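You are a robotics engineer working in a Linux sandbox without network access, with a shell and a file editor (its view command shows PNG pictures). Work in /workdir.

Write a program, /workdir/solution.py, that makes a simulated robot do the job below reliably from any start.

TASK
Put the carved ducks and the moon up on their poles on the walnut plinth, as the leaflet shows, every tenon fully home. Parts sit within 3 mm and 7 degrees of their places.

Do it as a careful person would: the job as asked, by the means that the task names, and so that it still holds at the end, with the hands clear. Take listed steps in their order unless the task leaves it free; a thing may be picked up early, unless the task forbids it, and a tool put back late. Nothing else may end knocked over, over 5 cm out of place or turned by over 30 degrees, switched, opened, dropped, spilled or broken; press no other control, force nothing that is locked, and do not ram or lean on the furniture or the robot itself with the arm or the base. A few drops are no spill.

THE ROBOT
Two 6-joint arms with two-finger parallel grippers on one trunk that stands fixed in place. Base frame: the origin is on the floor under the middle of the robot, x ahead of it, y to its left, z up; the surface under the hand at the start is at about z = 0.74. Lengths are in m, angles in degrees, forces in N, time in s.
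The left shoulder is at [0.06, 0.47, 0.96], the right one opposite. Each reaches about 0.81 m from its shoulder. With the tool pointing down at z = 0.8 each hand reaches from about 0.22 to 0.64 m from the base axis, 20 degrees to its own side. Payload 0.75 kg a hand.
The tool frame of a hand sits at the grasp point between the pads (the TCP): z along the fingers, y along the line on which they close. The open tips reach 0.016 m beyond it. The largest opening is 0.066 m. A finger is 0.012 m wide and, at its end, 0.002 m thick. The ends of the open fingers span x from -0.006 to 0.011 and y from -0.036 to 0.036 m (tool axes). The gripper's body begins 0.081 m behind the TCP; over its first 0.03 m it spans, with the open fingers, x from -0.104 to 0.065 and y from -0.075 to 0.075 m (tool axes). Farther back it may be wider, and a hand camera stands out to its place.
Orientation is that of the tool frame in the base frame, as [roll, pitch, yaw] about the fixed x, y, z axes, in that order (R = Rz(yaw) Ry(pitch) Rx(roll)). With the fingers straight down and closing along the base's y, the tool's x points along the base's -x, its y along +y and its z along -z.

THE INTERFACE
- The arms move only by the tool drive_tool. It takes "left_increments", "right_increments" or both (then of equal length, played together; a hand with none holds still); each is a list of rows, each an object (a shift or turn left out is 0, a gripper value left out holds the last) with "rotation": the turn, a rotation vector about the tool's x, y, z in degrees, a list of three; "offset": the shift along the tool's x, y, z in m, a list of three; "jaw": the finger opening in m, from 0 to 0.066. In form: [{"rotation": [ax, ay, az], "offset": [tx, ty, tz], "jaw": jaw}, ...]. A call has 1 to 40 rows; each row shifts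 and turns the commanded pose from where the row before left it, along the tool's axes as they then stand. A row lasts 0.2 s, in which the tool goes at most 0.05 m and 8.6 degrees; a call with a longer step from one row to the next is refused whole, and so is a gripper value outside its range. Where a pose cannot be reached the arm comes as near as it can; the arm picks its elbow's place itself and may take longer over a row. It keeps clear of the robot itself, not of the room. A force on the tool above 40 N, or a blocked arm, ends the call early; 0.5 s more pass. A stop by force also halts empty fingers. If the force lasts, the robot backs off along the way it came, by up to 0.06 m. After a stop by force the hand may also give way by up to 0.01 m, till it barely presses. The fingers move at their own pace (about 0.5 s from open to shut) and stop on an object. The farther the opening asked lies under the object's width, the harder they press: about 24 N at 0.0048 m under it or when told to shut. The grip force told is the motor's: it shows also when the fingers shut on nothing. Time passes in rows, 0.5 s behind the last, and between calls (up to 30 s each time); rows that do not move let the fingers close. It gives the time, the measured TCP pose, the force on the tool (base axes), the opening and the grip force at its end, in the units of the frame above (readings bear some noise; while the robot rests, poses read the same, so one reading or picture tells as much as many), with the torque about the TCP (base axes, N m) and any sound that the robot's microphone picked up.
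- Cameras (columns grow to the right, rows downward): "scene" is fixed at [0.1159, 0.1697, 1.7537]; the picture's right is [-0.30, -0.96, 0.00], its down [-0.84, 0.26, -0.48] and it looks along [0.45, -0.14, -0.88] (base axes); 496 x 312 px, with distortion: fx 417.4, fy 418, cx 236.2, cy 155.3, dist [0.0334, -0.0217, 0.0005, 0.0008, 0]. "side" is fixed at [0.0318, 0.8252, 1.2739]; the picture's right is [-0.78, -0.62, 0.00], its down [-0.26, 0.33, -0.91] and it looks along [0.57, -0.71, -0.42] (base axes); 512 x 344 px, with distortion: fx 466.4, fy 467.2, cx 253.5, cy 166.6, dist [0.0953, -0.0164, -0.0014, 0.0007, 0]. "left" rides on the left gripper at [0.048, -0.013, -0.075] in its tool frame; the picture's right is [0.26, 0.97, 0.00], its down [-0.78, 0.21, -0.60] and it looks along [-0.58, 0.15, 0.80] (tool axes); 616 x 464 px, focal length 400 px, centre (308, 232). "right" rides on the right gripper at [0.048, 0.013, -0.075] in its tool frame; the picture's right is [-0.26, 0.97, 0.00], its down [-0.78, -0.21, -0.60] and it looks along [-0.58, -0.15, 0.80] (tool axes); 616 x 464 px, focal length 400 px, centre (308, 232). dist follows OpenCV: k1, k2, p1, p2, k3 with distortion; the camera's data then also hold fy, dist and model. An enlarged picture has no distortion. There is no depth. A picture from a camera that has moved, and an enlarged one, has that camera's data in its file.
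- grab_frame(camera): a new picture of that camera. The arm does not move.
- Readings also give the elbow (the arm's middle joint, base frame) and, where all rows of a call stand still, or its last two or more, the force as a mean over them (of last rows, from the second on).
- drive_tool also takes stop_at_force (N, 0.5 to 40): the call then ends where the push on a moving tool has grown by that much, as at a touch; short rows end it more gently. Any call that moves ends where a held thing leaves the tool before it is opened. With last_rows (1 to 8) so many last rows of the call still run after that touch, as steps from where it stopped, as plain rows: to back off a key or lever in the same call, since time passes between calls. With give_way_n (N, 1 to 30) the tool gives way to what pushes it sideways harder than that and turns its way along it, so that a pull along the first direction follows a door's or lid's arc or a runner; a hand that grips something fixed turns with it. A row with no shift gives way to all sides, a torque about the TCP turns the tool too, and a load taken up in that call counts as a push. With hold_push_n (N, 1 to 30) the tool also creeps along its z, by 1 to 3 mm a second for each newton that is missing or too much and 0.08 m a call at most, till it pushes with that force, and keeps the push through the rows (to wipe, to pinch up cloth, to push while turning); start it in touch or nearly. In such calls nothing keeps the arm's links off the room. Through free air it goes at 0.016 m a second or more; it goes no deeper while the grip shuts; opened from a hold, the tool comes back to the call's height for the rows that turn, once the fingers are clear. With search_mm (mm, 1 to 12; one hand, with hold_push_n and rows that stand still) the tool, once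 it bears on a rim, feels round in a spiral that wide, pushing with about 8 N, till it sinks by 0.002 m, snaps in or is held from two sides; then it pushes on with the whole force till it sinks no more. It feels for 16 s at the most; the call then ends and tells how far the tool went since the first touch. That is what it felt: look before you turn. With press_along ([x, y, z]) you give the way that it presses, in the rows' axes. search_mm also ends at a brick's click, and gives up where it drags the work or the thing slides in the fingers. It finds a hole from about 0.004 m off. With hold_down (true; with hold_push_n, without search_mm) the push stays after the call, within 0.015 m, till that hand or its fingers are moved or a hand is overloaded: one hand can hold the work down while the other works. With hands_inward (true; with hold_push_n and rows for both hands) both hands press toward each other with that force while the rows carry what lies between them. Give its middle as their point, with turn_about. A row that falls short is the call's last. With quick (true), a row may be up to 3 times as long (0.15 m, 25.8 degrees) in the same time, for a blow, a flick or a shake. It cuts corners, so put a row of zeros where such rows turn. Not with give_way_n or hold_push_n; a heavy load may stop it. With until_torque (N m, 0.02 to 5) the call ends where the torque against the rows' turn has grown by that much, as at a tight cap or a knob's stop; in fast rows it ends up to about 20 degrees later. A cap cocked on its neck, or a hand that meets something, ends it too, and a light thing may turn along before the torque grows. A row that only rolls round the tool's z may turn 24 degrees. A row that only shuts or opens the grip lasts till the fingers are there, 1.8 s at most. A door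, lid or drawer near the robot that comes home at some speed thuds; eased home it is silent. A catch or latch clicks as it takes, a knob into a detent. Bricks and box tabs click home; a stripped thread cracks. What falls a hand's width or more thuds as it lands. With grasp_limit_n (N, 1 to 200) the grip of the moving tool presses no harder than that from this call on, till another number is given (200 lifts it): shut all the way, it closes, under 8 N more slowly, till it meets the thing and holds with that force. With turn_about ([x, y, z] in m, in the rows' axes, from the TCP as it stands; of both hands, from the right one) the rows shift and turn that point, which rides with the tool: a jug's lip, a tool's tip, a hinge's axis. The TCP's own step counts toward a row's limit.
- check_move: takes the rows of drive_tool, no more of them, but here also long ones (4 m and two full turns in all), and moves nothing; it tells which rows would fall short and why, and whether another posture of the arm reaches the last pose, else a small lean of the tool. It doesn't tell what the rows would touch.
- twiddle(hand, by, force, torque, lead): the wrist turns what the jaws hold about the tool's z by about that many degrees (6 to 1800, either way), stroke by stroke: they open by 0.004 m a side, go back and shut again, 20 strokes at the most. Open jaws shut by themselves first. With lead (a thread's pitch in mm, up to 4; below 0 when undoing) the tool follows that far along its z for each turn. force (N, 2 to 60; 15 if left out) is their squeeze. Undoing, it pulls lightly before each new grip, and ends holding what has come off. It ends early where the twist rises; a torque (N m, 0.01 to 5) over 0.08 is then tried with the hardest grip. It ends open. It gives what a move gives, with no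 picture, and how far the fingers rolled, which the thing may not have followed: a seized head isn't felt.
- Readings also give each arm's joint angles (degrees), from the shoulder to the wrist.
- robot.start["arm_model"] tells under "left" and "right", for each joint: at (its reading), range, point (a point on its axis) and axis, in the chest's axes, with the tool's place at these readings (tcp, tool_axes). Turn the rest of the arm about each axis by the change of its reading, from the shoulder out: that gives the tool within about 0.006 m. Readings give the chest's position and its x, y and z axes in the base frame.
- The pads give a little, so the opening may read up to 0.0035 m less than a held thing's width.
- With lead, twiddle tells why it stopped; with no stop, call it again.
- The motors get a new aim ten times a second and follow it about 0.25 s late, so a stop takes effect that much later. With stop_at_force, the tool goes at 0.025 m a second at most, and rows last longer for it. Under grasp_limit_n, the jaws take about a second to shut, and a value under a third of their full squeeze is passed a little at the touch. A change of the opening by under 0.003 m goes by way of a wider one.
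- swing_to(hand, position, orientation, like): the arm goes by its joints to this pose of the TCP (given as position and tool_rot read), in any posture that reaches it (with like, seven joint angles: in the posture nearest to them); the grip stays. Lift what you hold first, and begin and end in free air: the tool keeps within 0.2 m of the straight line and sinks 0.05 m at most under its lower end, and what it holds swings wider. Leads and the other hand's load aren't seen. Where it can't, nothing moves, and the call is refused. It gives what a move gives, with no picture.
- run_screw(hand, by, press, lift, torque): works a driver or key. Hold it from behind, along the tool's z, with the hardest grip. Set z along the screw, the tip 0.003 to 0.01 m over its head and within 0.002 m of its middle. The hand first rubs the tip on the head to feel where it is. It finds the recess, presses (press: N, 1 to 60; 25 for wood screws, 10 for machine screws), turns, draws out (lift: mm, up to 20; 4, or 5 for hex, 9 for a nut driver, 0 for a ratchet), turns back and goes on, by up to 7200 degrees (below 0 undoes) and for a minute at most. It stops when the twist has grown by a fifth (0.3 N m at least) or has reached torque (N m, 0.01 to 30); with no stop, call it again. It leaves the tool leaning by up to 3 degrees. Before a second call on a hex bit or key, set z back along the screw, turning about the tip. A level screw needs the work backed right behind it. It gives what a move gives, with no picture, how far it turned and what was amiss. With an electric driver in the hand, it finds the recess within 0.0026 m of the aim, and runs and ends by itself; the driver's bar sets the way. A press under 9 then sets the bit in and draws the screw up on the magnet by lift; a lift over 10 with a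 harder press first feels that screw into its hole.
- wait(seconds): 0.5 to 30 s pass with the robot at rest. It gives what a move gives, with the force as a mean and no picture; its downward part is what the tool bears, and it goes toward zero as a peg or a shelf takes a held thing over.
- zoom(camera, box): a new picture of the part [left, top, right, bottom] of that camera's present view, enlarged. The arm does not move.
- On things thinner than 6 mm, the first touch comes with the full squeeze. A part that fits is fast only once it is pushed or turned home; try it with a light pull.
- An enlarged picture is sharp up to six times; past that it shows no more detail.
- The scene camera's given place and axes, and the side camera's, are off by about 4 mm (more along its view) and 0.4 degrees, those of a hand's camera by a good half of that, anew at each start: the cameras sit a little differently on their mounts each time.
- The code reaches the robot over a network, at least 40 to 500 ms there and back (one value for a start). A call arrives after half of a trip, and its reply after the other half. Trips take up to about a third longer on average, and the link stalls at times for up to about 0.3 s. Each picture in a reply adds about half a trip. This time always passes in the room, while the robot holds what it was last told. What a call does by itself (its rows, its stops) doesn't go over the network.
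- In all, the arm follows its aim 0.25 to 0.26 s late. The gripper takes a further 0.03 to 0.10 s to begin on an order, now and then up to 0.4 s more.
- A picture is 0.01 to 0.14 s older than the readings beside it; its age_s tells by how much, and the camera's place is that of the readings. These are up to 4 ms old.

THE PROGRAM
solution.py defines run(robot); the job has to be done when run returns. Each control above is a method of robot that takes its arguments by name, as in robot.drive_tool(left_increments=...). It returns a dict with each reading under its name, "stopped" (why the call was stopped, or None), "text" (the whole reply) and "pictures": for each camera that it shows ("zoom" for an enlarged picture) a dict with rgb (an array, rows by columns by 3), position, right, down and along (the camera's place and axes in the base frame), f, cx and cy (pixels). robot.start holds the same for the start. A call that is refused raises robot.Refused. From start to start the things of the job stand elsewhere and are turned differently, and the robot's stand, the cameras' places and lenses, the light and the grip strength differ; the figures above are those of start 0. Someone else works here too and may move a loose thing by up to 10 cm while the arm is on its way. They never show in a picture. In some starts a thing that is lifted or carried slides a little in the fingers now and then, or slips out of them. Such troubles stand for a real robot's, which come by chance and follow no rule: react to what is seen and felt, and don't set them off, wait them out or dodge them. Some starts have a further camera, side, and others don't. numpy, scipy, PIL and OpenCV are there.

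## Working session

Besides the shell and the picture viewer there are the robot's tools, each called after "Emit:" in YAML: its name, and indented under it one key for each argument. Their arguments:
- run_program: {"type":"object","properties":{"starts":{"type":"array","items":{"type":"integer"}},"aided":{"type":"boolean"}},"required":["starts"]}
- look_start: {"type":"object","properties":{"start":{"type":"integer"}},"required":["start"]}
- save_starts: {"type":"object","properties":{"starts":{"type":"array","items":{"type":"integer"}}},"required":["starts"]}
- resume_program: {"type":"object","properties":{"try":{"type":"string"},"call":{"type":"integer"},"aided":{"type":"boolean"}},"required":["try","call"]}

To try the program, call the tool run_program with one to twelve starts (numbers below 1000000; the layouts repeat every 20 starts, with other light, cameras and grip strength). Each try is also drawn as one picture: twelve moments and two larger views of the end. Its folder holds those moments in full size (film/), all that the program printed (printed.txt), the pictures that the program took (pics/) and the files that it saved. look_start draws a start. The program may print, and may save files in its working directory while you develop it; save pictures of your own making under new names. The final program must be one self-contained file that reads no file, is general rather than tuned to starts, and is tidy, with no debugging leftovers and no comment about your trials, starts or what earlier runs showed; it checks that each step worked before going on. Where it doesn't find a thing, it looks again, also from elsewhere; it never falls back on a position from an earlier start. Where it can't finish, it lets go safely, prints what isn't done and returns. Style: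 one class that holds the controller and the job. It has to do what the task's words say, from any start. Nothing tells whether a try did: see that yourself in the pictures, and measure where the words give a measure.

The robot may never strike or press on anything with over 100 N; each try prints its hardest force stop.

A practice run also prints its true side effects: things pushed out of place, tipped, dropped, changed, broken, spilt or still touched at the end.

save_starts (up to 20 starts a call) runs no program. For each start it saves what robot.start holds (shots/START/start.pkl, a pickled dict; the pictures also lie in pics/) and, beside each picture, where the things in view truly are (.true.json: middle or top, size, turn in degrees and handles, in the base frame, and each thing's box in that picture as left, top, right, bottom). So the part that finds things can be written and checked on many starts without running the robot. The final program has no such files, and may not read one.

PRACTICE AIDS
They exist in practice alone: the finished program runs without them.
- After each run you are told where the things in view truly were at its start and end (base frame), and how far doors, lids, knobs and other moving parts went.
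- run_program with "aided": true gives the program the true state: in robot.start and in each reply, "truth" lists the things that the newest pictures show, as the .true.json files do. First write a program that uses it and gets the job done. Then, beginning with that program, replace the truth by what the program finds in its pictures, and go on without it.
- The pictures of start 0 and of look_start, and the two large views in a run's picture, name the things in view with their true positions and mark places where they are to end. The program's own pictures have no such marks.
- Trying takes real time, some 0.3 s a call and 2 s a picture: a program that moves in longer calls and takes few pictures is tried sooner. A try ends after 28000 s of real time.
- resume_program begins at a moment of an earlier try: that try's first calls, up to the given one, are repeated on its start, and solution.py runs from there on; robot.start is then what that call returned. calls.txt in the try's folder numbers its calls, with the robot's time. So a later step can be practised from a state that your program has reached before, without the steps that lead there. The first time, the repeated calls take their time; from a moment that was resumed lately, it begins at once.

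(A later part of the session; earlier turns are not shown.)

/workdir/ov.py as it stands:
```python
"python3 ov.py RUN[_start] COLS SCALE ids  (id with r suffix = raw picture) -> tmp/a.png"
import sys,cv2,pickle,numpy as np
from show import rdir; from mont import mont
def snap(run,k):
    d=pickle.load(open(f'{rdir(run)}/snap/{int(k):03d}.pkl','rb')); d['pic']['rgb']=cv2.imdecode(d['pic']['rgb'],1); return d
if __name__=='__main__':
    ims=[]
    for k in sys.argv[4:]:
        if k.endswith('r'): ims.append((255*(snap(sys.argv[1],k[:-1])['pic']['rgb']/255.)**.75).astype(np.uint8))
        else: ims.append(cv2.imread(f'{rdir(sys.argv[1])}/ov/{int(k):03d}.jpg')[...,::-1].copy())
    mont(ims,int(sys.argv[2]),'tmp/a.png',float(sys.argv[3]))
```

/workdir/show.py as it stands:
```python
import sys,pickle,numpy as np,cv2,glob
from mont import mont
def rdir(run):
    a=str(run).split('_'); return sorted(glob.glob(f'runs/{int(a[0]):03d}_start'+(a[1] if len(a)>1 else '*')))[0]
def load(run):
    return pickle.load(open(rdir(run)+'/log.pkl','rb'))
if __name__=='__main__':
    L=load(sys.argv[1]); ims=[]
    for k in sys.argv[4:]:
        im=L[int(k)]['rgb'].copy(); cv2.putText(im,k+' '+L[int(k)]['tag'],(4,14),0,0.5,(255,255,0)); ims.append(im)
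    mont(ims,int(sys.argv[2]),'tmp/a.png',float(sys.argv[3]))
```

```bash
cd /workdir && for s in 15 18; do echo == $s; grep -n "blackH:" runs/019_start$s/notes.txt | grep -v "=====" | sed 's/\(pic [0-9]* [a-z]*\).*\(blackH:[0-9]*\).*/\1 \2/' | tr '\n' ';' | cut -c1-3000; echo; grep -n "=====" runs/019_start$s/notes.txt | head -17; done
```

```text
== 15
29:[28] pic 16 scene blackH:79;30:[28] pic 17 side blackH:86;31:[28] pic 16 scene blackH:83;32:[28] pic 17 side blackH:87;34:[31] pic 19 side blackH:88;36:[39] pic 21 right blackH:85;57:[74] pic 30 side blackH:90;70:[94] pic 36 side blackH:88;78:[94] pic 36 side blackH:88;114:[145] pic 51 side blackH:85;122:[145] pic 51 side blackH:85;175:[218] pic 70 scene blackH:83;276:[364] pic 108 left blackH:64;310:[396] pic 119 right blackH:81;311:[400] pic 120 right blackH:76;313:[410] pic 121 right blackH:73;511:[696] pic 202 side blackH:87;519:[696] pic 202 side blackH:87;564:[775] pic 223 side blackH:87;572:[775] pic 223 side blackH:87;587:[800] pic 227 left blackH:84;595:[809] pic 232 side blackH:87;608:[828] pic 238 side blackH:85;616:[828] pic 238 side blackH:85;679:[923] pic 265 side blackH:28;687:[923] pic 265 side blackH:27;694:[927] pic 266 right blackH:82;695:[931] pic 267 right blackH:82;697:[945] pic 268 right blackH:60;749:[1009] pic 287 right blackH:31;758:[1016] pic 290 side blackH:38;762:[1020] pic 292 scene blackH:41;763:[1020] pic 293 side blackH:44;768:[1025] pic 296 side blackH:47;773:[1029] pic 299 side blackH:29;777:[1029] pic 299 side blackH:30;783:[1034] pic 302 side blackH:29;787:[1034] pic 302 side blackH:29;811:[1047] pic 312 right blackH:20;829:[1058] pic 319 left blackH:31;975:[1109] pic 366 scene blackH:64;976:[1109] pic 367 side blackH:52;989:[1121] pic 372 scene blackH:68;990:[1121] pic 373 side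 blackH:41;1000:[1130] pic 379 side blackH:64;1004:[1130] pic 379 side blackH:64;1010:[1134] pic 382 side blackH:55;1014:[1134] pic 382 side blackH:55;1040:[1149] pic 394 right blackH:38;1058:[1160] pic 401 left blackH:51;1204:[1211] pic 448 scene blackH:64;1205:[1211] pic 449 side blackH:48;1218:[1223] pic 454 scene blackH:70;1219:[1223] pic 455 side blackH:50;1229:[1232] pic 461 side blackH:64;1233:[1232] pic 461 side blackH:65;1239:[1236] pic 464 side blackH:57;1243:[1236] pic 464 side blackH:53;1248:[1241] pic 466 scene blackH:75;1249:[1241] pic 467 side blackH:47;1262:[1253] pic 472 scene blackH:73;1263:[1253] pic 473 side blackH:46;1273:[1262] pic 479 side blackH:52;1277:[1262] pic 479 side blackH:52;1283:[1266] pic 482 side blackH:44;1287:[1266] pic 482 side blackH:44;1292:[1271] pic 484 scene blackH:76;1293:[1271] pic 485 side blackH:46;1306:[1283] pic 490 scene blackH:71;1307:[1283] pic 491 side blackH:53;1317:[1292] pic 497 side blackH:55;1321:[1292] pic 497 side blackH:55;1327:[1296] pic 500 side blackH:57;1331:[1296] pic 500 side blackH:57;1336:[1301] pic 502 scene blackH:74;1337:[1301] pic 503 side blackH:43;1350:[1312] pic 508 scene blackH:68;1351:[1312] pic 509 side blackH:56;1361:[1321] pic 515 side blackH:63;1365:[1321] pic 515 side blackH:61;1371:[1325] pic 518 side blackH:53;1375:[1325] pic 518 side blackH:64;1380:[1330] pic 520 scene blackH:74;1381:[1330] pic 521 side blackH:51;

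1:[0] ===== survey t=0
38:[39] ===== install middle pole t=50
82:[94] ===== install longest pole t=129
126:[145] ===== install long pole t=209
169:[197] ===== install pale body t=288
264:[337] ===== install moon t=498
307:[392] ===== install walnut body t=582
380:[515] ===== install short pole t=774
423:[567] ===== install shortest pole t=857
470:[618] ===== install black body t=939
523:[696] ===== install cherry body t=1076
576:[775] ===== install pale head t=1214
620:[828] ===== install cherry head t=1301
691:[923] ===== install walnut head t=1462
746:[1005] ===== install black head t=1601
754:[1009] ===== recover black head False t=1620
979:[1109] ===== install black head t=1779
== 18
37:[32] pic 18 scene blackH:82;38:[32] pic 19 side blackH:79;39:[32] pic 18 scene blackH:85;40:[32] pic 19 side blackH:83;44:[43] pic 23 right blackH:83;185:[233] pic 72 scene blackH:83;242:[320] pic 94 left blackH:85;243:[324] pic 95 left blackH:84;251:[344] pic 98 left blackH:46;287:[377] pic 109 right blackH:78;288:[381] pic 110 right blackH:76;290:[396] pic 111 right blackH:70;617:[867] pic 235 left blackH:83;712:[979] pic 268 right blackH:81;713:[983] pic 269 right blackH:72;715:[997] pic 270 right blackH:24;765:[1061] pic 289 right blackH:14;778:[1073] pic 294 scene blackH:42;779:[1073] pic 295 side blackH:19;812:[1096] pic 311 scene blackH:86;813:[1096] pic 312 side blackH:51;826:[1108] pic 317 scene blackH:88;827:[1108] pic 318 side blackH:59;856:[1126] pic 329 scene blackH:86;857:[1126] pic 330 side blackH:51;870:[1138] pic 335 scene blackH:89;871:[1138] pic 336 side blackH:58;900:[1156] pic 347 scene blackH:86;901:[1156] pic 348 side blackH:50;914:[1168] pic 353 scene blackH:89;915:[1168] pic 354 side blackH:59;944:[1186] pic 365 scene blackH:86;945:[1186] pic 366 side blackH:51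;958:[1197] pic 371 scene blackH:89;959:[1197] pic 372 side blackH:57;988:[1215] pic 383 scene blackH:86;989:[1215] pic 384 side blackH:51;1002:[1227] pic 389 scene blackH:88;1003:[1227] pic 390 side blackH:58;1032:[1245] pic 401 scene blackH:86;1033:[1245] pic 402 side blackH:51;

1:[0] ===== survey t=0
46:[43] ===== install middle pole t=57
93:[99] ===== install longest pole t=142
136:[154] ===== install long pole t=236
179:[209] ===== install pale body t=323
239:[315] ===== install moon t=505
284:[373] ===== install walnut body t=602
357:[506] ===== install short pole t=821
402:[563] ===== install shortest pole t=920
446:[620] ===== install black body t=1017
553:[761] ===== install cherry body t=1247
606:[844] ===== install pale head t=1396
656:[895] ===== install cherry head t=1492
709:[975] ===== install walnut head t=1642
762:[1057] ===== install black head t=1789
770:[1061] ===== recover black head False t=1808
816:[1096] ===== install black head t=1853
```

```bash
cd /workdir && sed -n 691,702p runs/019_start15/notes.txt | cut -c1-200; sed -n 709,720p runs/019_start18/notes.txt | cut -c1-200; python3 ov.py 19_15 4 0.8 266 267 268 287; cp tmp/a.png tmp/b.png;  python3 ov.py 19_18 4 0.8 268 269 270 289; python3 -c "
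import cv2,numpy as np
cv2.imwrite('tmp/a.png',np.vstack([cv2.imread('tmp/b.png'),cv2.imread('tmp/a.png')]))"
```

```text
[923] ===== install walnut head t=1462
[923] route walnut head 5.2s cost 6.6 right (-1, 0, 39.5) [-0.23  0.01 -0.97] -> left (-3, 0, 18)
[923] grasp walnut head right
[927] pic 266 right f400 1.2s plinth:80 board:79 middleP:75 shortP:72 walnutH:83 blackH:82
[931] pic 267 right f400 1.0s plinth:83 board:82 walnutH:81 blackH:82
[940] shut [ 0.07  0.22 -0.39 -0.02  0.07 -0.11] [-5.4 -3.2  0. ] [ 0.07 -0.07 -0.03] 13.899999999999999 33.0
[945] pic 268 right f400 1.5s plinth:36 board:52 shortP:27 blackH:60 walnutH:79
[945] in hand [-0.05 -2.6  -0.18 -3.92 -0.9   1.37] [1.14 0.69 0.71 1.01 1.24 0.43] 13.0 33.0
[945] route walnut head 1.1s cost 5.8 right None [-0.22  0.01 -0.98] -> left (-3, 0, 18)
[946] grasp walnut head left
[952] pic 269 left f400 0.4s board:87 walnutH:75
[952] pic 270 right f400 0.9s board:90 walnutH:74
[975] ===== install walnut head t=1642
[975] route walnut head 6.0s cost 6.6 right (-1, 0, 39.5) [-0.22  0.01 -0.97] -> left (-3, 0, 18)
[975] grasp walnut head right
[979] pic 268 right f400 1.3s plinth:77 board:79 middleP:66 shortP:67 walnutH:81 blackH:81
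[983] pic 269 right f400 1.2s plinth:82 board:79 middleP:73 shortP:65 walnutH:75 blackH:72
[992] shut [-0.21  0.08 -0.48  0.06  0.01  0.16] [-1.  -0.9  0.1] [ 0.06 -0.19 -0.05] 13.6 33.1
[997] pic 270 right f400 2.5s plinth:76 board:68 shortP:64 blackH:24 walnutH:81
[997] in hand [ 0.88 -3.36 -1.48 -5.12 -0.58  0.01] [1.12 0.52 0.74 0.77 1.26 0.38] 13.299999999999999 33.1
[997] route walnut head 2.8s cost 5.6 right None [-0.21  0.01 -0.98] -> left (-3, 0, 18)
[999] grasp walnut head left
[1004] pic 271 left f400 0.7s board:79 walnutH:78
[1004] pic 272 right f400 1.4s board:89 walnutH:73
```

View /workdir/tmp/a.png

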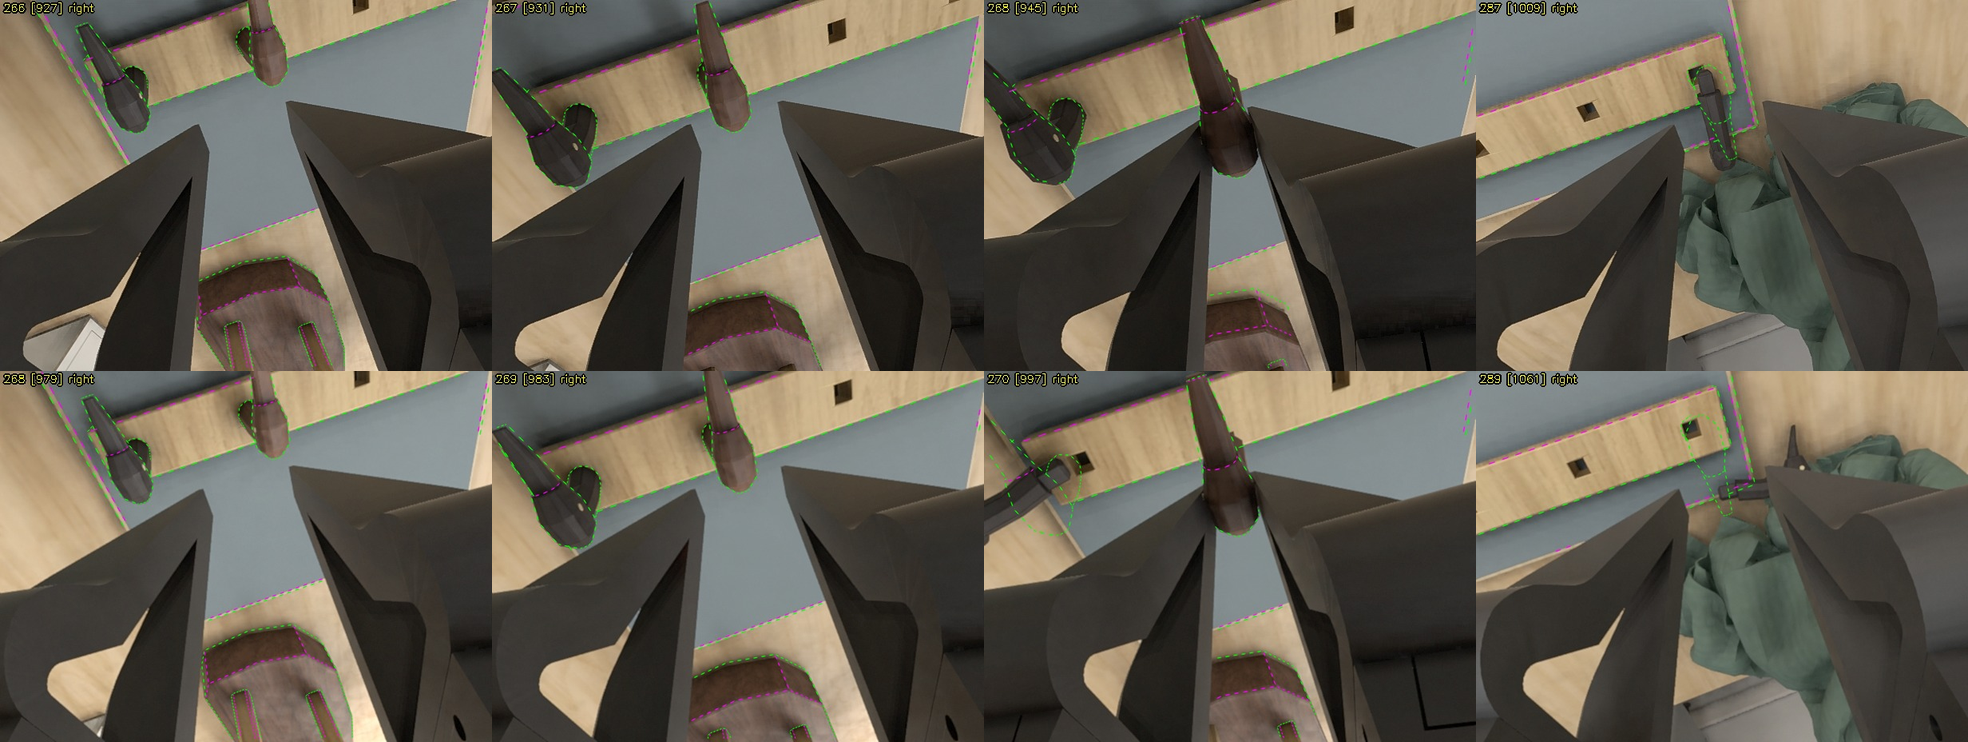

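```bash
cd /workdir && awk '/^#992 /,/^#997 /' runs/019_start18/replies.txt | grep -v "left_\|chest\|elbow" | cut -c1-250; echo ======; awk '/^#940 /,/^#946 /' runs/019_start15/replies.txt | grep -v "left_\|chest\|elbow\|joint" | cut -c1-250; cat runs/019_start*/replies.txt | grep -v "^left_\|^right_\|^chest\|^time_s\|^#" | sed 's/[0-9.-]\+/N/g' | sort | uniq -c | sort -rn | head -20
```

```text
#992 drive_tool []
time_s: 1682.2
right_position: [0.4936, -0.2038, 0.8097]
right_tool_rot: [169.3, -1.2, -90.2]
right_contact_force: [-1.0, -0.9, 0.1]
right_mean force: [0.99, 0.56, -0.29]
right_torque: [0.06, -0.19, -0.05]
right_grip_width: 0.0136
right_finger_force: 33.1
right_joint angles: [29.9, 48.2, 0.0, 63.2, 4.4, 78.5, -61.1]
right joints allow a turn about the tool's z of: [230.0, -110.0]
#993 drive_tool []
time_s: 1684.0
right_position: [0.4924, -0.205, 0.8179]
right_tool_rot: [169.0, -1.3, -90.1]
right_contact_force: [4.5, 2.3, -6.6]
right_torque: [0.02, -0.23, -0.03]
right_grip_width: 0.0134
right_finger_force: 33.1
right_joint angles: [29.8, 47.4, 0.0, 63.1, 4.4, 79.7, -61.1]
right joints allow a turn about the tool's z of: [230.0, -110.0]
#994 drive_tool []
time_s: 1685.5
right_position: [0.4927, -0.2046, 0.8395]
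right_tool_rot: [169.1, -1.4, -90.0]
right_contact_force: [2.6, 1.2, -7.3]
right_torque: [0.06, -0.14, 0.03]
right_grip_width: 0.0133
right_finger_force: 32.7
right_joint angles: [29.9, 45.8, 0.0, 61.7, 4.2, 82.7, -61.0]
right joints allow a turn about the tool's z of: [230.0, -110.0]
#995 drive_tool []
time_s: 1686.5
right_position: [0.4928, -0.2044, 0.8403]
right_tool_rot: [169.1, -1.4, -90.0]
right_contact_force: [1.8, 0.3, -9.1]
right_torque: [0.12, -0.13, 0.01]
right_grip_width: 0.0133
right_finger_force: 33.2
right_joint angles: [29.9, 45.8, 0.0, 61.6, 4.2, 82.8, -61.0]
left joints allow a turn about the tool's z of: [140.0, -200.0]
#996 drive_tool []
time_s: 1687.4
right_position: [0.494, -0.2038, 0.8423]
right_tool_rot: [169.5, -1.1, -90.1]
right_contact_force: [7.2, 4.4, -2.4]
right_torque: [-0.01, -0.1, 0.05]
right_grip_width: 0.0133
right_finger_force: 33.1
right_joint angles: [29.9, 45.5, 0.0, 61.7, 4.3, 82.4, -61.0]
right joints allow a turn about the tool's z of: [230.0, -110.0]
#998 drive_tool []
time_s: 1697.1
right_position: [0.4941, -0.2039, 0.8437]
right_tool_rot: [169.6, -1.0, -90.2]
right_contact_force: [5.7, 2.2, -1.7]
right_torque: [0.0, -0.07, 0.03]
right_grip_width: 0.0133
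right_finger_force: 32.8
right_joint angles: [29.8, 45.3, 0.0, 61.8, 4.3, 82.5, -60.9]
left joints allow a turn about the tool's z of: [170.0, -170.0]
#999 drive_tool []
time_s: 1702.1
right_position: [0.3262, -0.0357, 0.9114]
right_tool_rot: [150.2, -48.5, 155.0]
right_contact_force: [6.5, 3.8, -2.4]
right_torque: [-0.07, -0.06, 0.08]
right_grip_width: 0.0132
right_finger_force: 33.1
right_joint angles: [40.2, 29.2, 0.0, 94.5, 64.7, 62.1, 42.9]
right joints allow a turn about the tool's z of: [130.0, -210.0]
#1000 drive_tool []
time_s: 1707.3
right_position: [0.3258, -0.0358, 0.9121]
right_tool_rot: [150.1, -48.6, 155.0]
right_contact_force: [5.5, 3.6, -2.0]
right_torque: [-0.08, 0.02, 0.09]
right_grip_width: 0.0132
right_finger_force: 32.9
right_joint angles: [40.3, 29.1, 0.0, 94.6, 64.8, 62.1, 42.9]
left joints allow a turn about the tool's z of: [290.0, -50.0]
#1001 drive_tool []
time_s: 1708.2
right_position: [0.3257, -0.0358, 0.9122]
right_tool_rot: [150.1, -48.6, 155.0]
right_contact_force: [4.4, 4.2, -2.2]
right_torque: [-0.09, 0.02, 0.02]
right_grip_width: 0.0132
right_finger_force: 33.4
right_joint angles: [40.3, 29.1, 0.0, 94.6, 64.8, 62.1, 42.9]
left joints allow a turn about the tool's z of: [290.0, -50.0]
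#1002 drive_tool []
time_s: 1709.3
right_position: [0.3256, -0.0358, 0.9123]
right_tool_rot: [150.0, -48.6, 155.1]
right_contact_force: [0.5, 1.0, 0.1]
right_torque: [-0.04, -0.06, -0.04]
right_grip_width: 0.0132
right_finger_force: 33.2
right_joint angles: [40.3, 29.1, 0.0, 94.7, 64.9, 62.1, 42.8]
right joints allow a turn about the tool's z of: [130.0, -210.0]
#1005 drive_tool []
time_s: 1713.0
right_position: [0.3255, -0.0358, 0.9124]
right_tool_rot: [150.0, -48.6, 155.1]
right_contact_force: [0.9, 0.1, 0.1]
right_torque: [-0.03, -0.05, -0.09]
right_grip_width: 0.0132
right_finger_force: 33.2
right_joint angles: [40.3, 29.1, 0.0, 94.7, 64.9, 62.1, 42.8]
left joints allow a turn about the tool's z of: [290.0, -50.0]
#1006 drive_tool []
time_s: 1713.9
right_position: [0.3255, -0.0358, 0.9124]
right_tool_rot: [150.0, -48.6, 155.1]
right_contact_force: [1.3, 1.0, -0.1]
right_torque: [-0.05, -0.04, -0.06]
right_grip_width: 0.0132
right_finger_force: 32.3
right_joint angles: [40.3, 29.1, 0.0, 94.7, 64.9, 62.1, 42.8]
left joints allow a turn about the tool's z of: [290.0, -50.0]
#1009 drive_tool []
time_s: 1718.2
right_position: [0.3254, -0.0359, 0.9124]
right_tool_rot: [150.0, -48.6, 155.1]
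right_contact_force: [-0.2, 1.4, -0.4]
right_torque: [-0.07, -0.02, -0.03]
right_grip_width: 0.0132
right_finger_force: 33.1
right_joint angles: [40.3, 29.1, 0.0, 94.7, 64.9, 62.1, 42.8]
left joints allow a turn about the tool's z of: [290.0, -50.0]
#1010 drive_tool []
time_s: 1719.7
right_position: [0.3254, -0.0359, 0.9124]
right_tool_rot: [150.0, -48.6, 155.1]
right_contact_force: [-0.3, 0.8, -0.8]
right_torque: [0.01, -0.04, -0.06]
right_grip_width: 0.0132
right_finger_force: 33.0
right_joint angles: [40.3, 29.1, 0.0, 94.7, 64.9, 62.1, 42.8]
left joints allow a turn about the tool's z of: [290.0, -50.0]
#1011 drive_tool []
time_s: 1721.4
right_position: [0.3254, -0.0359, 0.9125]
right_tool_rot: [150.0, -48.6, 155.1]
right_contact_force: [1.7, 1.8, -0.8]
right_torque: [-0.02, -0.02, -0.02]
right_grip_width: 0.0132
right_finger_force: 33.0
right_joint angles: [40.3, 29.0, 0.0, 94.7, 64.9, 62.2, 42.8]
left joints allow a turn about the tool's z of: [290.0, -50.0]
#1012 drive_tool []
time_s: 1723.1
right_position: [0.3253, -0.0359, 0.9125]
right_tool_rot: [150.0, -48.6, 155.1]
right_contact_force: [0.9, 1.2, -0.5]
right_torque: [-0.03, 0.01, -0.01]
right_grip_width: 0.0132
right_finger_force: 33.4
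right_joint angles: [40.3, 29.0, 0.0, 94.7, 64.9, 62.2, 42.8]
left joints allow a turn about the tool's z of: [290.0, -50.0]
#1013 drive_tool []
time_s: 1724.0
right_position: [0.3253, -0.0359, 0.9125]
right_tool_rot: [150.0, -48.6, 155.1]
right_contact_force: [0.6, -0.1, -0.6]
right_torque: [-0.02, -0.02, -0.01]
right_grip_width: 0.0132
right_finger_force: 33.3
right_joint angles: [40.3, 29.0, 0.0, 94.7, 64.9, 62.2, 42.8]
left joints allow a turn about the tool's z of: [290.0, -50.0]
#1014 drive_tool []
time_s: 1725.1
right_position: [0.3255, -0.036, 0.9125]
right_tool_rot: [150.0, -48.6, 155.1]
right_contact_force: [-0.6, 1.1, -0.7]
right_mean force: [0.56, 0.81, -0.54]
right_torque: [-0.05, -0.01, 0.0]
right_grip_width: 0.0132
right_finger_force: 33.4
right_joint angles: [40.2, 29.0, 0.0, 94.7, 64.9, 62.1, 42.8]
left joints allow a turn about the tool's z of: [290.0, -50.0]
#1015 drive_tool []
time_s: 1726.0
right_position: [0.3255, -0.0359, 0.9125]
right_tool_rot: [150.0, -48.6, 155.1]
right_contact_force: [0.4, 0.9, -0.8]
right_torque: [-0.04, -0.07, -0.07]
right_grip_width: 0.0132
right_finger_force: 33.2
right_joint angles: [40.2, 29.0, 0.0, 94.7, 64.9, 62.1, 42.8]
right joints allow a turn about the tool's z of: [130.0, -210.0]
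#1016 drive_tool []
time_s: 1727.2
right_position: [0.3254, -0.036, 0.9125]
right_tool_rot: [150.0, -48.6, 155.1]
right_contact_force: [1.0, 0.3, -0.4]
right_mean force: [0.07, 0.63, -0.29]
right_torque: [-0.05, -0.05, -0.09]
right_grip_width: 0.0254
right_finger_force: 0.1
right_joint angles: [40.2, 29.0, 0.0, 94.7, 64.9, 62.2, 42.8]
right joints allow a turn about the tool's z of: [130.0, -210.0]
#1017 drive_tool []
time_s: 1728.9
right_position: [0.3395, -0.0635, 0.9281]
right_tool_rot: [150.1, -48.9, 155.2]
right_contact_force: [6.3, 5.2, -2.8]
right_torque: [0.08, -0.08, -0.03]
right_grip_width: 0.0254
right_finger_force: 0.0
right_joint angles: [36.3, 26.7, 0.0, 95.4, 62.7, 66.2, 42.8]
right joints allow a turn about the tool's z of: [130.0, -210.0]
#1018 drive_tool []
time_s: 1729.8
right_position: [0.3393, -0.0637, 0.9281]
right_tool_rot: [150.2, -48.9, 155.2]
right_contact_force: [6.3, 4.4, -3.4]
right_torque: [0.09, -0.08, -0.04]
right_grip_width: 0.0254
right_finger_force: 0.0
right_joint angles: [36.3, 26.6, 0.0, 95.5, 62.7, 66.2, 42.8]
left joints allow a turn about the tool's z of: [290.0, -50.0]
#1019 drive_tool []
time_s: 1730.7
right_position: [0.3398, -0.0636, 0.928]
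right_tool_rot: [150.2, -48.8, 155.1]
right_contact_force: [3.0, 0.3, -1.1]
right_torque: [0.02, 0.0, 0.1]
right_grip_width: 0.0254
right_finger_force: 0.0
right_joint angles: [36.3, 26.6, 0.0, 95.5, 62.7, 66.1, 42.9]
right joints allow a turn about the tool's z of: [130.0, -210.0]
#1022 drive_tool []
time_s: 1736.4
right_position: [0.2714, -0.4708, 1.0314]
right_tool_rot: [-178.4, 11.6, 179.8]
right_contact_force: [4.4, 1.3, 3.6]
right_torque: [0.07, -0.1, -0.1]
right_grip_width: 0.0254
right_finger_force: 0.0
right_joint angles: [1.7, -36.0, 0.0, 128.0, -2.0, 76.5, 2.2]
right joints allow a turn about the tool's z of: [170.0, -170.0]
#1023 drive_tool []
time_s: 1745.9
right_position: [0.2705, -0.471, 1.0309]
right_tool_rot: [-178.3, 11.4, 179.9]
right_contact_force: [2.3, 0.9, -0.3]
right_torque: [0.05, -0.04, -0.07]
right_grip_width: 0.0254
right_finger_force: 0.1
right_joint angles: [1.6, -36.1, 0.0, 128.2, -2.1, 76.6, 2.2]
left joints allow a turn about the tool's z of: [120.0, -220.0]
#1024 drive_tool []
time_s: 1747.0
right_position: [0.2704, -0.471, 1.0309]
right_tool_rot: [-178.3, 11.4, 179.9]
right_contact_force: [1.9, 0.6, 0.5]
right_torque: [0.05, -0.05, -0.09]
right_grip_width: 0.0254
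right_finger_force: 0.2
right_joint angles: [1.6, -36.1, 0.0, 128.2, -2.1, 76.6, 2.2]
left joints allow a turn about the tool's z of: [130.0, -210.0]
#1025 drive_tool []
time_s: 1752.7
right_position: [0.5051, 0.0195, 1.0223]
right_tool_rot: [177.8, -72.0, 78.4]
right_contact_force: [-7.6, -5.8, 0.6]
right_torque: [-0.08, -0.14, 0.12]
right_grip_width: 0.0663
right_finger_force: 0.0
right_joint angles: [37.4, 33.9, 0.0, 73.9, 83.6, 36.8, 83.4]
right joints allow a turn about the tool's z of: [90.0, -260.0]
#1026 drive_tool []
time_s: 1753.6
right_position: [0.5054, 0.0195, 1.0225]
right_tool_rot: [178.0, -72.0, 78.1]
right_contact_force: [-6.3, -5.1, 1.1]
right_torque: [-0.05, -0.09, 0.09]
right_grip_width: 0.0663
right_finger_force: 0.1
right_joint angles: [37.4, 33.9, 0.0, 73.8, 83.7, 36.7, 83.4]
left joints allow a turn about the tool's z of: [130.0, -210.0]
#1027 drive_tool []
time_s: 1754.5
right_position: [0.5055, 0.0196, 1.0233]
right_tool_rot: [179.4, -72.2, 76.7]
right_contact_force: [2.1, 1.8, -0.3]
right_torque: [-0.04, 0.06, 0.06]
right_grip_width: 0.0663
right_finger_force: 0.1
right_joint angles: [37.4, 34.0, 0.0, 73.8, 84.0, 36.7, 83.6]
right joints allow a turn about the tool's z of: [90.0, -260.0]
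#1030 drive_tool []
time_s: 1759.5
right_position: [0.5058, 0.0193, 1.0235]
right_tool_rot: [179.4, -72.3, 76.6]
right_contact_force: [1.8, 1.4, 1.2]
right_torque: [0.0, 0.06, 0.07]
right_grip_width: 0.0663
right_finger_force: 0.0
right_joint angles: [37.3, 33.9, 0.0, 73.8, 84.0, 36.7, 83.6]
left joints allow a turn about the tool's z of: [130.0, -210.0]
#1031 drive_tool []
time_s: 1761.3
right_position: [0.5058, 0.0192, 1.0235]
right_tool_rot: [179.4, -72.3, 76.6]
right_contact_force: [1.1, 0.4, -0.3]
right_torque: [-0.03, 0.07, 0.02]
right_grip_width: 0.0663
right_finger_force: 0.2
right_joint angles: [37.3, 33.9, 0.0, 73.8, 84.0, 36.7, 83.6]
left joints allow a turn about the tool's z of: [130.0, -210.0]
#1032 drive_tool []
time_s: 1762.2
right_position: [0.5059, 0.0191, 1.0236]
right_tool_rot: [179.4, -72.3, 76.6]
right_contact_force: [2.0, -0.2, 0.2]
right_torque: [-0.04, 0.05, 0.02]
right_grip_width: 0.0663
right_finger_force: 0.0
right_joint angles: [37.3, 33.9, 0.0, 73.8, 84.0, 36.7, 83.6]
left joints allow a turn about the tool's z of: [130.0, -210.0]
#1033 drive_tool []
time_s: 1763.1
right_position: [0.5058, 0.0191, 1.0233]
right_tool_rot: [179.3, -72.3, 76.7]
right_contact_force: [-0.4, -0.7, -1.1]
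right_torque: [0.07, -0.02, -0.05]
right_grip_width: 0.0663
right_finger_force: 0.0
right_joint angles: [37.3, 33.9, 0.0, 73.8, 84.0, 36.7, 83.6]
right joints allow a turn about the tool's z of: [90.0, -260.0]
#1038 drive_tool []
time_s: 1768.7
right_position: [0.5062, 0.0192, 1.0243]
right_tool_rot: [179.1, -72.3, 76.8]
right_contact_force: [-0.5, -0.3, -1.8]
right_torque: [0.02, 0.01, -0.03]
right_grip_width: 0.0663
right_finger_force: 0.0
right_joint angles: [37.3, 33.9, 0.0, 73.8, 84.0, 36.7, 83.6]
left joints allow a turn about the tool's z of: [130.0, -210.0]
#1039 drive_tool []
time_s: 1770.4
right_position: [0.5063, 0.0192, 1.0245]
right_tool_rot: [179.0, -72.3, 76.9]
right_contact_force: [-0.8, -0.7, -0.5]
right_torque: [0.04, -0.01, -0.06]
right_grip_width: 0.0663
right_finger_force: 0.1
right_joint angles: [37.3, 33.9, 0.0, 73.8, 84.0, 36.7, 83.6]
left joints allow a turn about the tool's z of: [130.0, -210.0]
#1040 drive_tool []
time_s: 1772.1
right_position: [0.5064, 0.0191, 1.0246]
right_tool_rot: [179.0, -72.3, 76.9]
right_contact_force: [0.5, -0.3, -0.6]
right_torque: [0.06, 0.01, -0.05]
right_grip_width: 0.0663
right_finger_force: 0.0
right_joint angles: [37.3, 33.9, 0.0, 73.7, 84.0, 36.7, 83.6]
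left joints allow a turn about the tool's z of: [130.0, -210.0]
#1041 drive_tool []
time_s: 1773.8
right_position: [0.5065, 0.019, 1.0247]
right_tool_rot: [179.0, -72.3, 76.9]
right_contact_force: [-0.4, 0.4, -0.9]
right_torque: [0.02, 0.04, -0.05]
right_grip_width: 0.0663
right_finger_force: 0.1
right_joint angles: [37.3, 33.9, 0.0, 73.7, 84.0, 36.7, 83.6]
left joints allow a turn about the tool's z of: [130.0, -210.0]
#1042 drive_tool []
time_s: 1775.5
right_position: [0.507, 0.0188, 1.0247]
right_tool_rot: [178.9, -72.4, 77.0]
right_contact_force: [-0.2, 0.1, -0.7]
right_torque: [0.01, -0.02, -0.01]
right_grip_width: 0.0663
right_finger_force: 0.0
right_joint angles: [37.2, 33.9, 0.0, 73.7, 84.0, 36.7, 83.6]
left joints allow a turn about the tool's z of: [130.0, -210.0]
#1043 drive_tool []
time_s: 1777.1
right_position: [0.5071, 0.0187, 1.0248]
right_tool_rot: [178.9, -72.4, 77.0]
right_contact_force: [0.4, 0.5, -0.2]
right_torque: [0.05, 0.04, -0.01]
right_grip_width: 0.0663
right_finger_force: 0.0
right_joint angles: [37.2, 33.9, 0.0, 73.7, 84.0, 36.7, 83.6]
left joints allow a turn about the tool's z of: [130.0, -210.0]
#1044 drive_tool []
time_s: 1778.8
right_position: [0.5072, 0.0187, 1.0249]
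right_tool_rot: [178.9, -72.4, 77.0]
right_contact_force: [0.5, 0.1, -0.5]
right_torque: [0.05, -0.02, -0.04]
right_grip_width: 0.0663
right_finger_force: 0.1
right_joint angles: [37.2, 33.9, 0.0, 73.7, 83.9, 36.7, 83.6]
left joints allow a turn about the tool's z of: [130.0, -210.0]
#1045 drive_tool []
time_s: 1779.7
right_position: [0.5072, 0.0187, 1.0249]
right_tool_rot: [178.9, -72.4, 77.0]
right_contact_force: [0.7, -0.1, 0.0]
right_torque: [0.03, 0.01, -0.04]
right_grip_width: 0.0663
right_finger_force: 0.0
right_joint angles: [37.2, 33.9, 0.0, 73.7, 83.9, 36.7, 83.6]
left joints allow a turn about the tool's z of: [130.0, -210.0]
#1046 drive_tool []
time_s: 1780.6
right_position: [0.5071, 0.0185, 1.0245]
< truncated lines 417-864 >
...joints allow a turn about the tool's z of: [170.0, -170.0]
#1157 drive_tool []
time_s: 1927.1
right_position: [0.2752, -0.4736, 1.0314]
right_tool_rot: [-177.6, 11.8, -178.9]
right_contact_force: [-1.9, 1.3, 0.3]
right_torque: [-0.02, 0.05, -0.01]
right_grip_width: 0.0267
right_finger_force: 0.2
right_joint angles: [1.4, -35.4, 0.0, 127.8, -2.6, 75.9, 0.8]
left joints allow a turn about the tool's z of: [170.0, -170.0]
#1158 drive_tool []
time_s: 1928.4
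right_position: [0.2754, -0.4735, 1.0264]
right_tool_rot: [-177.9, 10.2, -179.2]
right_contact_force: [-3.0, 1.3, -3.7]
right_torque: [-0.04, -0.05, -0.02]
right_grip_width: 0.0267
right_finger_force: 0.1
right_joint angles: [0.9, -34.2, 0.0, 127.8, -2.1, 76.3, 0.6]
right joints allow a turn about the tool's z of: [170.0, -170.0]
#1160 drive_tool []
time_s: 1929.8
right_position: [0.2756, -0.4735, 1.0264]
right_tool_rot: [-178.0, 10.1, -179.2]
right_contact_force: [-3.3, 1.1, -3.0]
right_torque: [-0.04, -0.05, -0.02]
right_grip_width: 0.0267
right_finger_force: 0.0
right_joint angles: [0.9, -34.1, 0.0, 127.7, -2.1, 76.4, 0.5]
left joints allow a turn about the tool's z of: [170.0, -170.0]
#1161 drive_tool []
time_s: 1930.7
right_position: [0.2754, -0.473, 1.0265]
right_tool_rot: [-178.1, 9.9, -179.2]
right_contact_force: [1.9, 1.1, -1.2]
right_torque: [-0.05, 0.1, -0.06]
right_grip_width: 0.0267
right_finger_force: 0.1
right_joint angles: [0.9, -34.0, 0.0, 127.6, -2.0, 76.5, 0.6]
right joints allow a turn about the tool's z of: [170.0, -170.0]
#1165 drive_tool []
time_s: 1935.0
right_position: [0.2757, -0.473, 1.0269]
right_tool_rot: [-178.1, 10.1, -179.2]
right_contact_force: [1.4, 1.2, -1.0]
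right_torque: [-0.05, 0.06, -0.05]
right_grip_width: 0.0267
right_finger_force: 0.2
right_joint angles: [0.9, -34.1, 0.0, 127.6, -2.0, 76.5, 0.5]
left joints allow a turn about the tool's z of: [170.0, -170.0]
#1166 drive_tool []
time_s: 1935.9
right_position: [0.2758, -0.4732, 1.0269]
right_tool_rot: [-178.1, 10.1, -179.2]
right_contact_force: [-1.4, 1.0, -0.9]
right_torque: [-0.04, 0.07, -0.06]
right_grip_width: 0.0267
right_finger_force: 0.2
right_joint angles: [0.9, -34.1, 0.0, 127.6, -1.9, 76.4, 0.5]
right joints allow a turn about the tool's z of: [170.0, -170.0]
#1170 wait [('seconds', 0.5)]
time_s: 1940.0
right_position: [0.2761, -0.4732, 1.0274]
right_tool_rot: [-178.1, 10.2, -179.2]
right_contact_force: [-0.8, 0.4, -1.2]
right_mean force: [-0.35, 0.83, -1.43]
right_torque: [-0.04, 0.06, -0.05]
right_grip_width: 0.0267
right_finger_force: 0.1
right_joint angles: [0.9, -34.1, 0.0, 127.5, -1.9, 76.4, 0.5]
#1174 drive_tool []
time_s: 1943.3
right_position: [0.2762, -0.4732, 1.0276]
right_tool_rot: [-178.1, 10.3, -179.2]
right_contact_force: [0.1, 0.8, -0.1]
right_torque: [0.0, 0.05, -0.05]
right_grip_width: 0.0267
right_finger_force: 0.0
right_joint angles: [0.9, -34.1, 0.0, 127.5, -1.9, 76.4, 0.5]
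left joints allow a turn about the tool's z of: [170.0, -170.0]
#1175 drive_tool []
time_s: 1944.2
right_position: [0.276, -0.4733, 1.0277]
right_tool_rot: [-178.1, 10.2, -179.2]
right_contact_force: [0.3, 1.2, -2.5]
right_torque: [-0.02, -0.07, -0.08]
right_grip_width: 0.0267
right_finger_force: 0.1
right_joint angles: [0.9, -34.1, 0.0, 127.5, -1.9, 76.5, 0.5]
right joints allow a turn about the tool's z of: [170.0, -170.0]
#1179 wait [('seconds', 0.5)]
time_s: 1950.3
right_position: [0.2761, -0.4736, 1.0284]
right_tool_rot: [-178.2, 10.3, -179.3]
right_contact_force: [0.9, 0.9, -2.1]
right_mean force: [0.47, 0.92, -1.38]
right_torque: [-0.04, -0.07, -0.09]
right_grip_width: 0.0267
right_finger_force: 0.1
right_joint angles: [0.8, -34.1, 0.0, 127.4, -1.9, 76.6, 0.5]
#1183 drive_tool []
time_s: 1955.8
right_position: [0.2763, -0.4737, 1.0289]
right_tool_rot: [-178.1, 10.3, -179.2]
right_contact_force: [0.8, -0.3, -1.4]
right_torque: [0.06, -0.07, -0.07]
right_grip_width: 0.0267
right_finger_force: 0.0
right_joint angles: [0.8, -34.2, 0.0, 127.3, -2.0, 76.6, 0.5]
left joints allow a turn about the tool's z of: [170.0, -170.0]
#1184 drive_tool []
time_s: 1956.7
right_position: [0.276, -0.4736, 1.0291]
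right_tool_rot: [-178.0, 10.4, -178.8]
right_contact_force: [0.9, 1.9, -0.7]
right_torque: [0.01, 0.12, -0.06]
right_grip_width: 0.0267
right_finger_force: 0.1
right_joint angles: [0.8, -34.2, 0.0, 127.3, -2.0, 76.6, 0.0]
right joints allow a turn about the tool's z of: [170.0, -170.0]
#1187 drive_tool []
time_s: 1961.6
right_position: [0.2772, -0.4736, 1.0305]
right_tool_rot: [-178.0, 11.0, -178.8]
right_contact_force: [1.5, 0.5, 0.4]
right_torque: [0.05, 0.05, 0.04]
right_grip_width: 0.0267
right_finger_force: 0.1
right_joint angles: [0.8, -34.5, 0.0, 127.3, -2.0, 76.2, 0.0]
left joints allow a turn about the tool's z of: [170.0, -170.0]
#1188 drive_tool []
time_s: 1962.9
right_position: [0.275, -0.4744, 1.0342]
right_tool_rot: [-177.5, 11.8, -178.7]
right_contact_force: [4.1, -1.2, 1.6]
right_torque: [0.03, -0.07, 0.08]
right_grip_width: 0.0267
right_finger_force: 0.0
right_joint angles: [1.1, -35.5, 0.0, 127.3, -2.5, 76.5, 0.3]
right joints allow a turn about the tool's z of: [170.0, -170.0]
#1190 drive_tool []
time_s: 1964.4
right_position: [0.2748, -0.4743, 1.0341]
right_tool_rot: [-177.5, 11.7, -178.6]
right_contact_force: [3.1, -1.9, 0.7]
right_torque: [-0.02, -0.09, 0.07]
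right_grip_width: 0.0267
right_finger_force: 0.0
right_joint angles: [1.1, -35.5, 0.0, 127.3, -2.5, 76.5, 0.3]
left joints allow a turn about the tool's z of: [170.0, -170.0]
#1191 drive_tool []
time_s: 1965.4
right_position: [0.2749, -0.4744, 1.034]
right_tool_rot: [-177.6, 11.8, -178.8]
right_contact_force: [-0.9, -0.4, -0.3]
right_torque: [-0.03, 0.06, 0.07]
right_grip_width: 0.0267
right_finger_force: 0.0
right_joint angles: [1.1, -35.5, 0.0, 127.3, -2.5, 76.5, 0.5]
right joints allow a turn about the tool's z of: [170.0, -170.0]
#1195 wait [('seconds', 0.5)]
time_s: 1969.9
right_position: [0.2749, -0.4744, 1.0338]
right_tool_rot: [-177.6, 11.7, -178.8]
right_contact_force: [-1.0, 0.0, -0.2]
right_mean force: [-0.88, -0.23, 0.79]
right_torque: [-0.02, 0.06, 0.06]
right_grip_width: 0.0267
right_finger_force: 0.1
right_joint angles: [1.1, -35.5, 0.0, 127.3, -2.5, 76.5, 0.5]
#1199 drive_tool []
time_s: 1974.2
right_position: [0.2749, -0.4745, 1.0337]
right_tool_rot: [-177.6, 11.7, -178.9]
right_contact_force: [-0.5, -0.4, 0.8]
right_torque: [-0.02, 0.04, 0.05]
right_grip_width: 0.0267
right_finger_force: 0.0
right_joint angles: [1.1, -35.5, 0.0, 127.4, -2.5, 76.4, 0.5]
left joints allow a turn about the tool's z of: [170.0, -170.0]
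#1200 drive_tool []
time_s: 1975.1
right_position: [0.2755, -0.4745, 1.033]
right_tool_rot: [-177.6, 11.7, -178.9]
right_contact_force: [-2.4, 0.6, 0.7]
right_torque: [-0.04, 0.09, -0.03]
right_grip_width: 0.0267
right_finger_force: 0.1
right_joint angles: [1.1, -35.3, 0.0, 127.4, -2.5, 76.3, 0.5]
right joints allow a turn about the tool's z of: [170.0, -170.0]
#1204 wait [('seconds', 0.5)]
time_s: 1978.8
right_position: [0.2756, -0.4745, 1.0328]
right_tool_rot: [-177.6, 11.7, -178.9]
right_contact_force: [-0.3, 0.2, 0.1]
right_mean force: [-0.48, 0.06, 0.9]
right_torque: [-0.02, 0.07, 0.01]
right_grip_width: 0.0267
right_finger_force: 0.0
right_joint angles: [1.1, -35.3, 0.0, 127.4, -2.5, 76.3, 0.5]
#1208 drive_tool []
time_s: 1984.8
right_position: [0.2756, -0.4746, 1.0326]
right_tool_rot: [-177.6, 11.7, -178.9]
right_contact_force: [-0.8, 0.3, 0.6]
right_torque: [0.0, 0.08, 0.01]
right_grip_width: 0.0267
right_finger_force: 0.1
right_joint angles: [1.0, -35.3, 0.0, 127.4, -2.5, 76.2, 0.5]
left joints allow a turn about the tool's z of: [170.0, -170.0]
#1209 drive_tool []
time_s: 1985.7
right_position: [0.2757, -0.4746, 1.0326]
right_tool_rot: [-177.6, 11.8, -178.9]
right_contact_force: [0.4, 0.7, 1.5]
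right_torque: [-0.03, 0.08, 0.01]
right_grip_width: 0.0267
right_finger_force: 0.0
right_joint angles: [1.0, -35.3, 0.0, 127.4, -2.5, 76.2, 0.5]
right joints allow a turn about the tool's z of: [170.0, -170.0]
#1213 wait [('seconds', 0.5)]
time_s: 1991.5
right_position: [0.2756, -0.4747, 1.0324]
right_tool_rot: [-177.6, 11.7, -179.0]
right_contact_force: [-0.6, 0.8, 0.6]
right_mean force: [-0.25, 0.13, 0.71]
right_torque: [-0.01, 0.06, -0.02]
right_grip_width: 0.0267
right_finger_force: 0.0
right_joint angles: [1.0, -35.3, 0.0, 127.5, -2.5, 76.2, 0.5]
#1216 drive_tool []
time_s: 1996.6
right_position: [0.2756, -0.4747, 1.0322]
right_tool_rot: [-177.6, 11.7, -179.0]
right_contact_force: [-0.8, 0.2, 0.1]
right_torque: [0.02, 0.07, 0.07]
right_grip_width: 0.0267
right_finger_force: 0.0
right_joint angles: [1.0, -35.3, 0.0, 127.5, -2.5, 76.1, 0.5]
left joints allow a turn about the tool's z of: [170.0, -170.0]
#1217 drive_tool []
time_s: 1997.9
right_position: [0.2749, -0.4741, 1.0269]
right_tool_rot: [-177.8, 9.9, -179.0]
right_contact_force: [-1.4, -1.3, 1.0]
right_torque: [-0.02, 0.01, 0.07]
right_grip_width: 0.0267
right_finger_force: 0.0
right_joint angles: [0.9, -34.1, 0.0, 127.6, -2.2, 76.6, 0.4]
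right joints allow a turn about the tool's z of: [170.0, -170.0]
#1219 drive_tool []
time_s: 1999.6
right_position: [0.2749, -0.474, 1.0267]
right_tool_rot: [-177.8, 9.9, -179.0]
right_contact_force: [-0.3, -0.8, 0.8]
right_torque: [-0.06, 0.04, 0.06]
right_grip_width: 0.0267
right_finger_force: 0.0
right_joint angles: [0.9, -34.1, 0.0, 127.6, -2.2, 76.6, 0.4]
left joints allow a turn about the tool's z of: [170.0, -170.0]
#1220 drive_tool []
time_s: 2000.5
right_position: [0.2755, -0.4744, 1.0283]
right_tool_rot: [-177.8, 10.6, -179.2]
right_contact_force: [3.0, 0.0, 1.8]
right_torque: [0.02, 0.07, 0.07]
right_grip_width: 0.0267
right_finger_force: 0.0
right_joint angles: [0.9, -34.5, 0.0, 127.6, -2.3, 76.3, 0.7]
right joints allow a turn about the tool's z of: [170.0, -170.0]
#1224 drive_tool []
time_s: 2005.1
right_position: [0.2754, -0.4744, 1.0283]
right_tool_rot: [-177.8, 10.7, -179.3]
right_contact_force: [2.4, -0.2, -0.1]
right_torque: [0.03, 0.08, 0.03]
right_grip_width: 0.0267
right_finger_force: 0.1
right_joint angles: [0.9, -34.5, 0.0, 127.6, -2.3, 76.3, 0.7]
left joints allow a turn about the tool's z of: [170.0, -170.0]
#1225 drive_tool []
time_s: 2006.0
right_position: [0.2754, -0.4744, 1.0283]
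right_tool_rot: [-177.8, 10.7, -179.3]
right_contact_force: [1.6, -0.3, 0.5]
right_torque: [0.0, 0.06, 0.07]
right_grip_width: 0.0267
right_finger_force: 0.0
right_joint angles: [0.9, -34.5, 0.0, 127.6, -2.3, 76.3, 0.7]
right joints allow a turn about the tool's z of: [170.0, -170.0]
#1229 wait [('seconds', 0.5)]
time_s: 2010.8
right_position: [0.2754, -0.4744, 1.0284]
right_tool_rot: [-177.8, 10.7, -179.3]
right_contact_force: [1.3, -0.7, -0.4]
right_mean force: [1.65, -0.53, 0.24]
right_torque: [0.0, 0.05, 0.1]
right_grip_width: 0.0267
right_finger_force: 0.1
right_joint angles: [0.9, -34.6, 0.0, 127.7, -2.4, 76.3, 0.7]
#1233 drive_tool []
time_s: 2014.5
right_position: [0.2753, -0.4744, 1.0282]
right_tool_rot: [-177.8, 10.7, -179.3]
right_contact_force: [2.9, -1.0, 0.6]
right_torque: [0.01, 0.08, 0.07]
right_grip_width: 0.0267
right_finger_force: 0.0
right_joint angles: [1.0, -34.6, 0.0, 127.7, -2.4, 76.2, 0.8]
left joints allow a turn about the tool's z of: [170.0, -170.0]
#1234 drive_tool []
time_s: 2015.4
right_position: [0.2753, -0.4744, 1.0282]
right_tool_rot: [-177.8, 10.7, -179.3]
right_contact_force: [3.6, -0.3, 0.8]
right_torque: [0.07, 0.06, 0.08]
right_grip_width: 0.0267
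right_finger_force: 0.0
right_joint angles: [1.0, -34.6, 0.0, 127.7, -2.4, 76.2, 0.8]
right joints allow a turn about the tool's z of: [170.0, -170.0]
#1238 wait [('seconds', 0.5)]
time_s: 2022.0
right_position: [0.2751, -0.4744, 1.028]
right_tool_rot: [-177.7, 10.7, -179.3]
right_contact_force: [1.4, 0.5, 0.7]
right_mean force: [2.22, -0.62, 1.03]
right_torque: [0.02, 0.05, 0.11]
right_grip_width: 0.0267
right_finger_force: 0.2
right_joint angles: [1.0, -34.6, 0.0, 127.8, -2.4, 76.2, 0.8]
#1242 drive_tool []
time_s: 2027.6
right_position: [0.275, -0.4744, 1.0279]
right_tool_rot: [-177.7, 10.7, -179.3]
right_contact_force: [1.6, -0.2, 0.8]
right_torque: [0.04, 0.04, 0.05]
right_grip_width: 0.0267
right_finger_force: 0.0
right_joint angles: [1.0, -34.7, 0.0, 127.8, -2.4, 76.2, 0.8]
left joints allow a turn about the tool's z of: [170.0, -170.0]
#1243 drive_tool []
time_s: 2028.5
right_position: [0.275, -0.4744, 1.0279]
right_tool_rot: [-177.7, 10.7, -179.3]
right_contact_force: [1.3, -0.3, 0.9]
right_torque: [0.02, 0.05, 0.05]
right_grip_width: 0.0267
right_finger_force: 0.1
right_joint angles: [1.0, -34.7, 0.0, 127.8, -2.4, 76.2, 0.8]
right joints allow a turn about the tool's z of: [170.0, -170.0]
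#1246 drive_tool []
time_s: 2033.7
right_position: [0.2751, -0.4744, 1.0279]
right_tool_rot: [-177.7, 10.8, -179.3]
right_contact_force: [0.5, 0.2, 0.2]
right_torque: [-0.01, 0.09, -0.04]
right_grip_width: 0.0267
right_finger_force: 0.1
right_joint angles: [1.0, -34.7, 0.0, 127.8, -2.4, 76.1, 0.8]
left joints allow a turn about the tool's z of: [170.0, -170.0]
#1247 drive_tool []
time_s: 2035.0
right_position: [0.2732, -0.4732, 1.0314]
right_tool_rot: [-178.0, 11.4, -179.2]
right_contact_force: [1.1, 0.1, -3.7]
right_torque: [-0.06, -0.07, -0.08]
right_grip_width: 0.0267
right_finger_force: 0.1
right_joint angles: [1.0, -35.5, 0.0, 127.8, -2.1, 76.4, 0.6]
right joints allow a turn about the tool's z of: [170.0, -170.0]
======
#940 drive_tool []
time_s: 1499.5
right_position: [0.4908, -0.2067, 0.8143]
right_tool_rot: [164.7, 0.7, -93.6]
right_contact_force: [-5.4, -3.2, 0.0]
right_mean force: [-5.95, -3.17, -0.27]
right_torque: [0.07, -0.07, -0.03]
right_grip_width: 0.0139
right_finger_force: 33.0
#941 drive_tool []
time_s: 1501.2
right_position: [0.4902, -0.2072, 0.8207]
right_tool_rot: [164.4, 0.6, -93.4]
right_contact_force: [-0.2, 0.5, -7.2]
right_torque: [0.03, -0.19, -0.03]
right_grip_width: 0.0131
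right_finger_force: 33.6
#942 drive_tool []
time_s: 1502.6
right_position: [0.4908, -0.2077, 0.8452]
right_tool_rot: [164.8, 0.6, -93.5]
right_contact_force: [1.5, -0.3, -7.9]
right_torque: [0.09, -0.1, 0.02]
right_grip_width: 0.013
right_finger_force: 32.3
#943 drive_tool []
time_s: 1503.4
right_position: [0.4908, -0.2077, 0.8457]
right_tool_rot: [164.8, 0.6, -93.5]
right_contact_force: [0.3, 0.6, -7.4]
right_torque: [0.07, -0.14, 0.0]
right_grip_width: 0.013
right_finger_force: 33.4
#944 drive_tool []
time_s: 1504.3
right_position: [0.4907, -0.2077, 0.8462]
right_tool_rot: [164.7, 0.5, -93.5]
right_contact_force: [1.4, -0.3, -2.1]
right_torque: [0.07, -0.06, -0.02]
right_grip_width: 0.013
right_finger_force: 33.0
#946 drive_tool []
   3017 left joints allow a turn about the tool's z of: [N, N]
   2154 right joints allow a turn about the tool's z of: [N, N]
     93 stops so far: N, the hardest at N N
      7 stopped in row N (left hand): the force on the tool passed its limit at N N (the readings are from after the stop); the commanded pose is now the measured one
```

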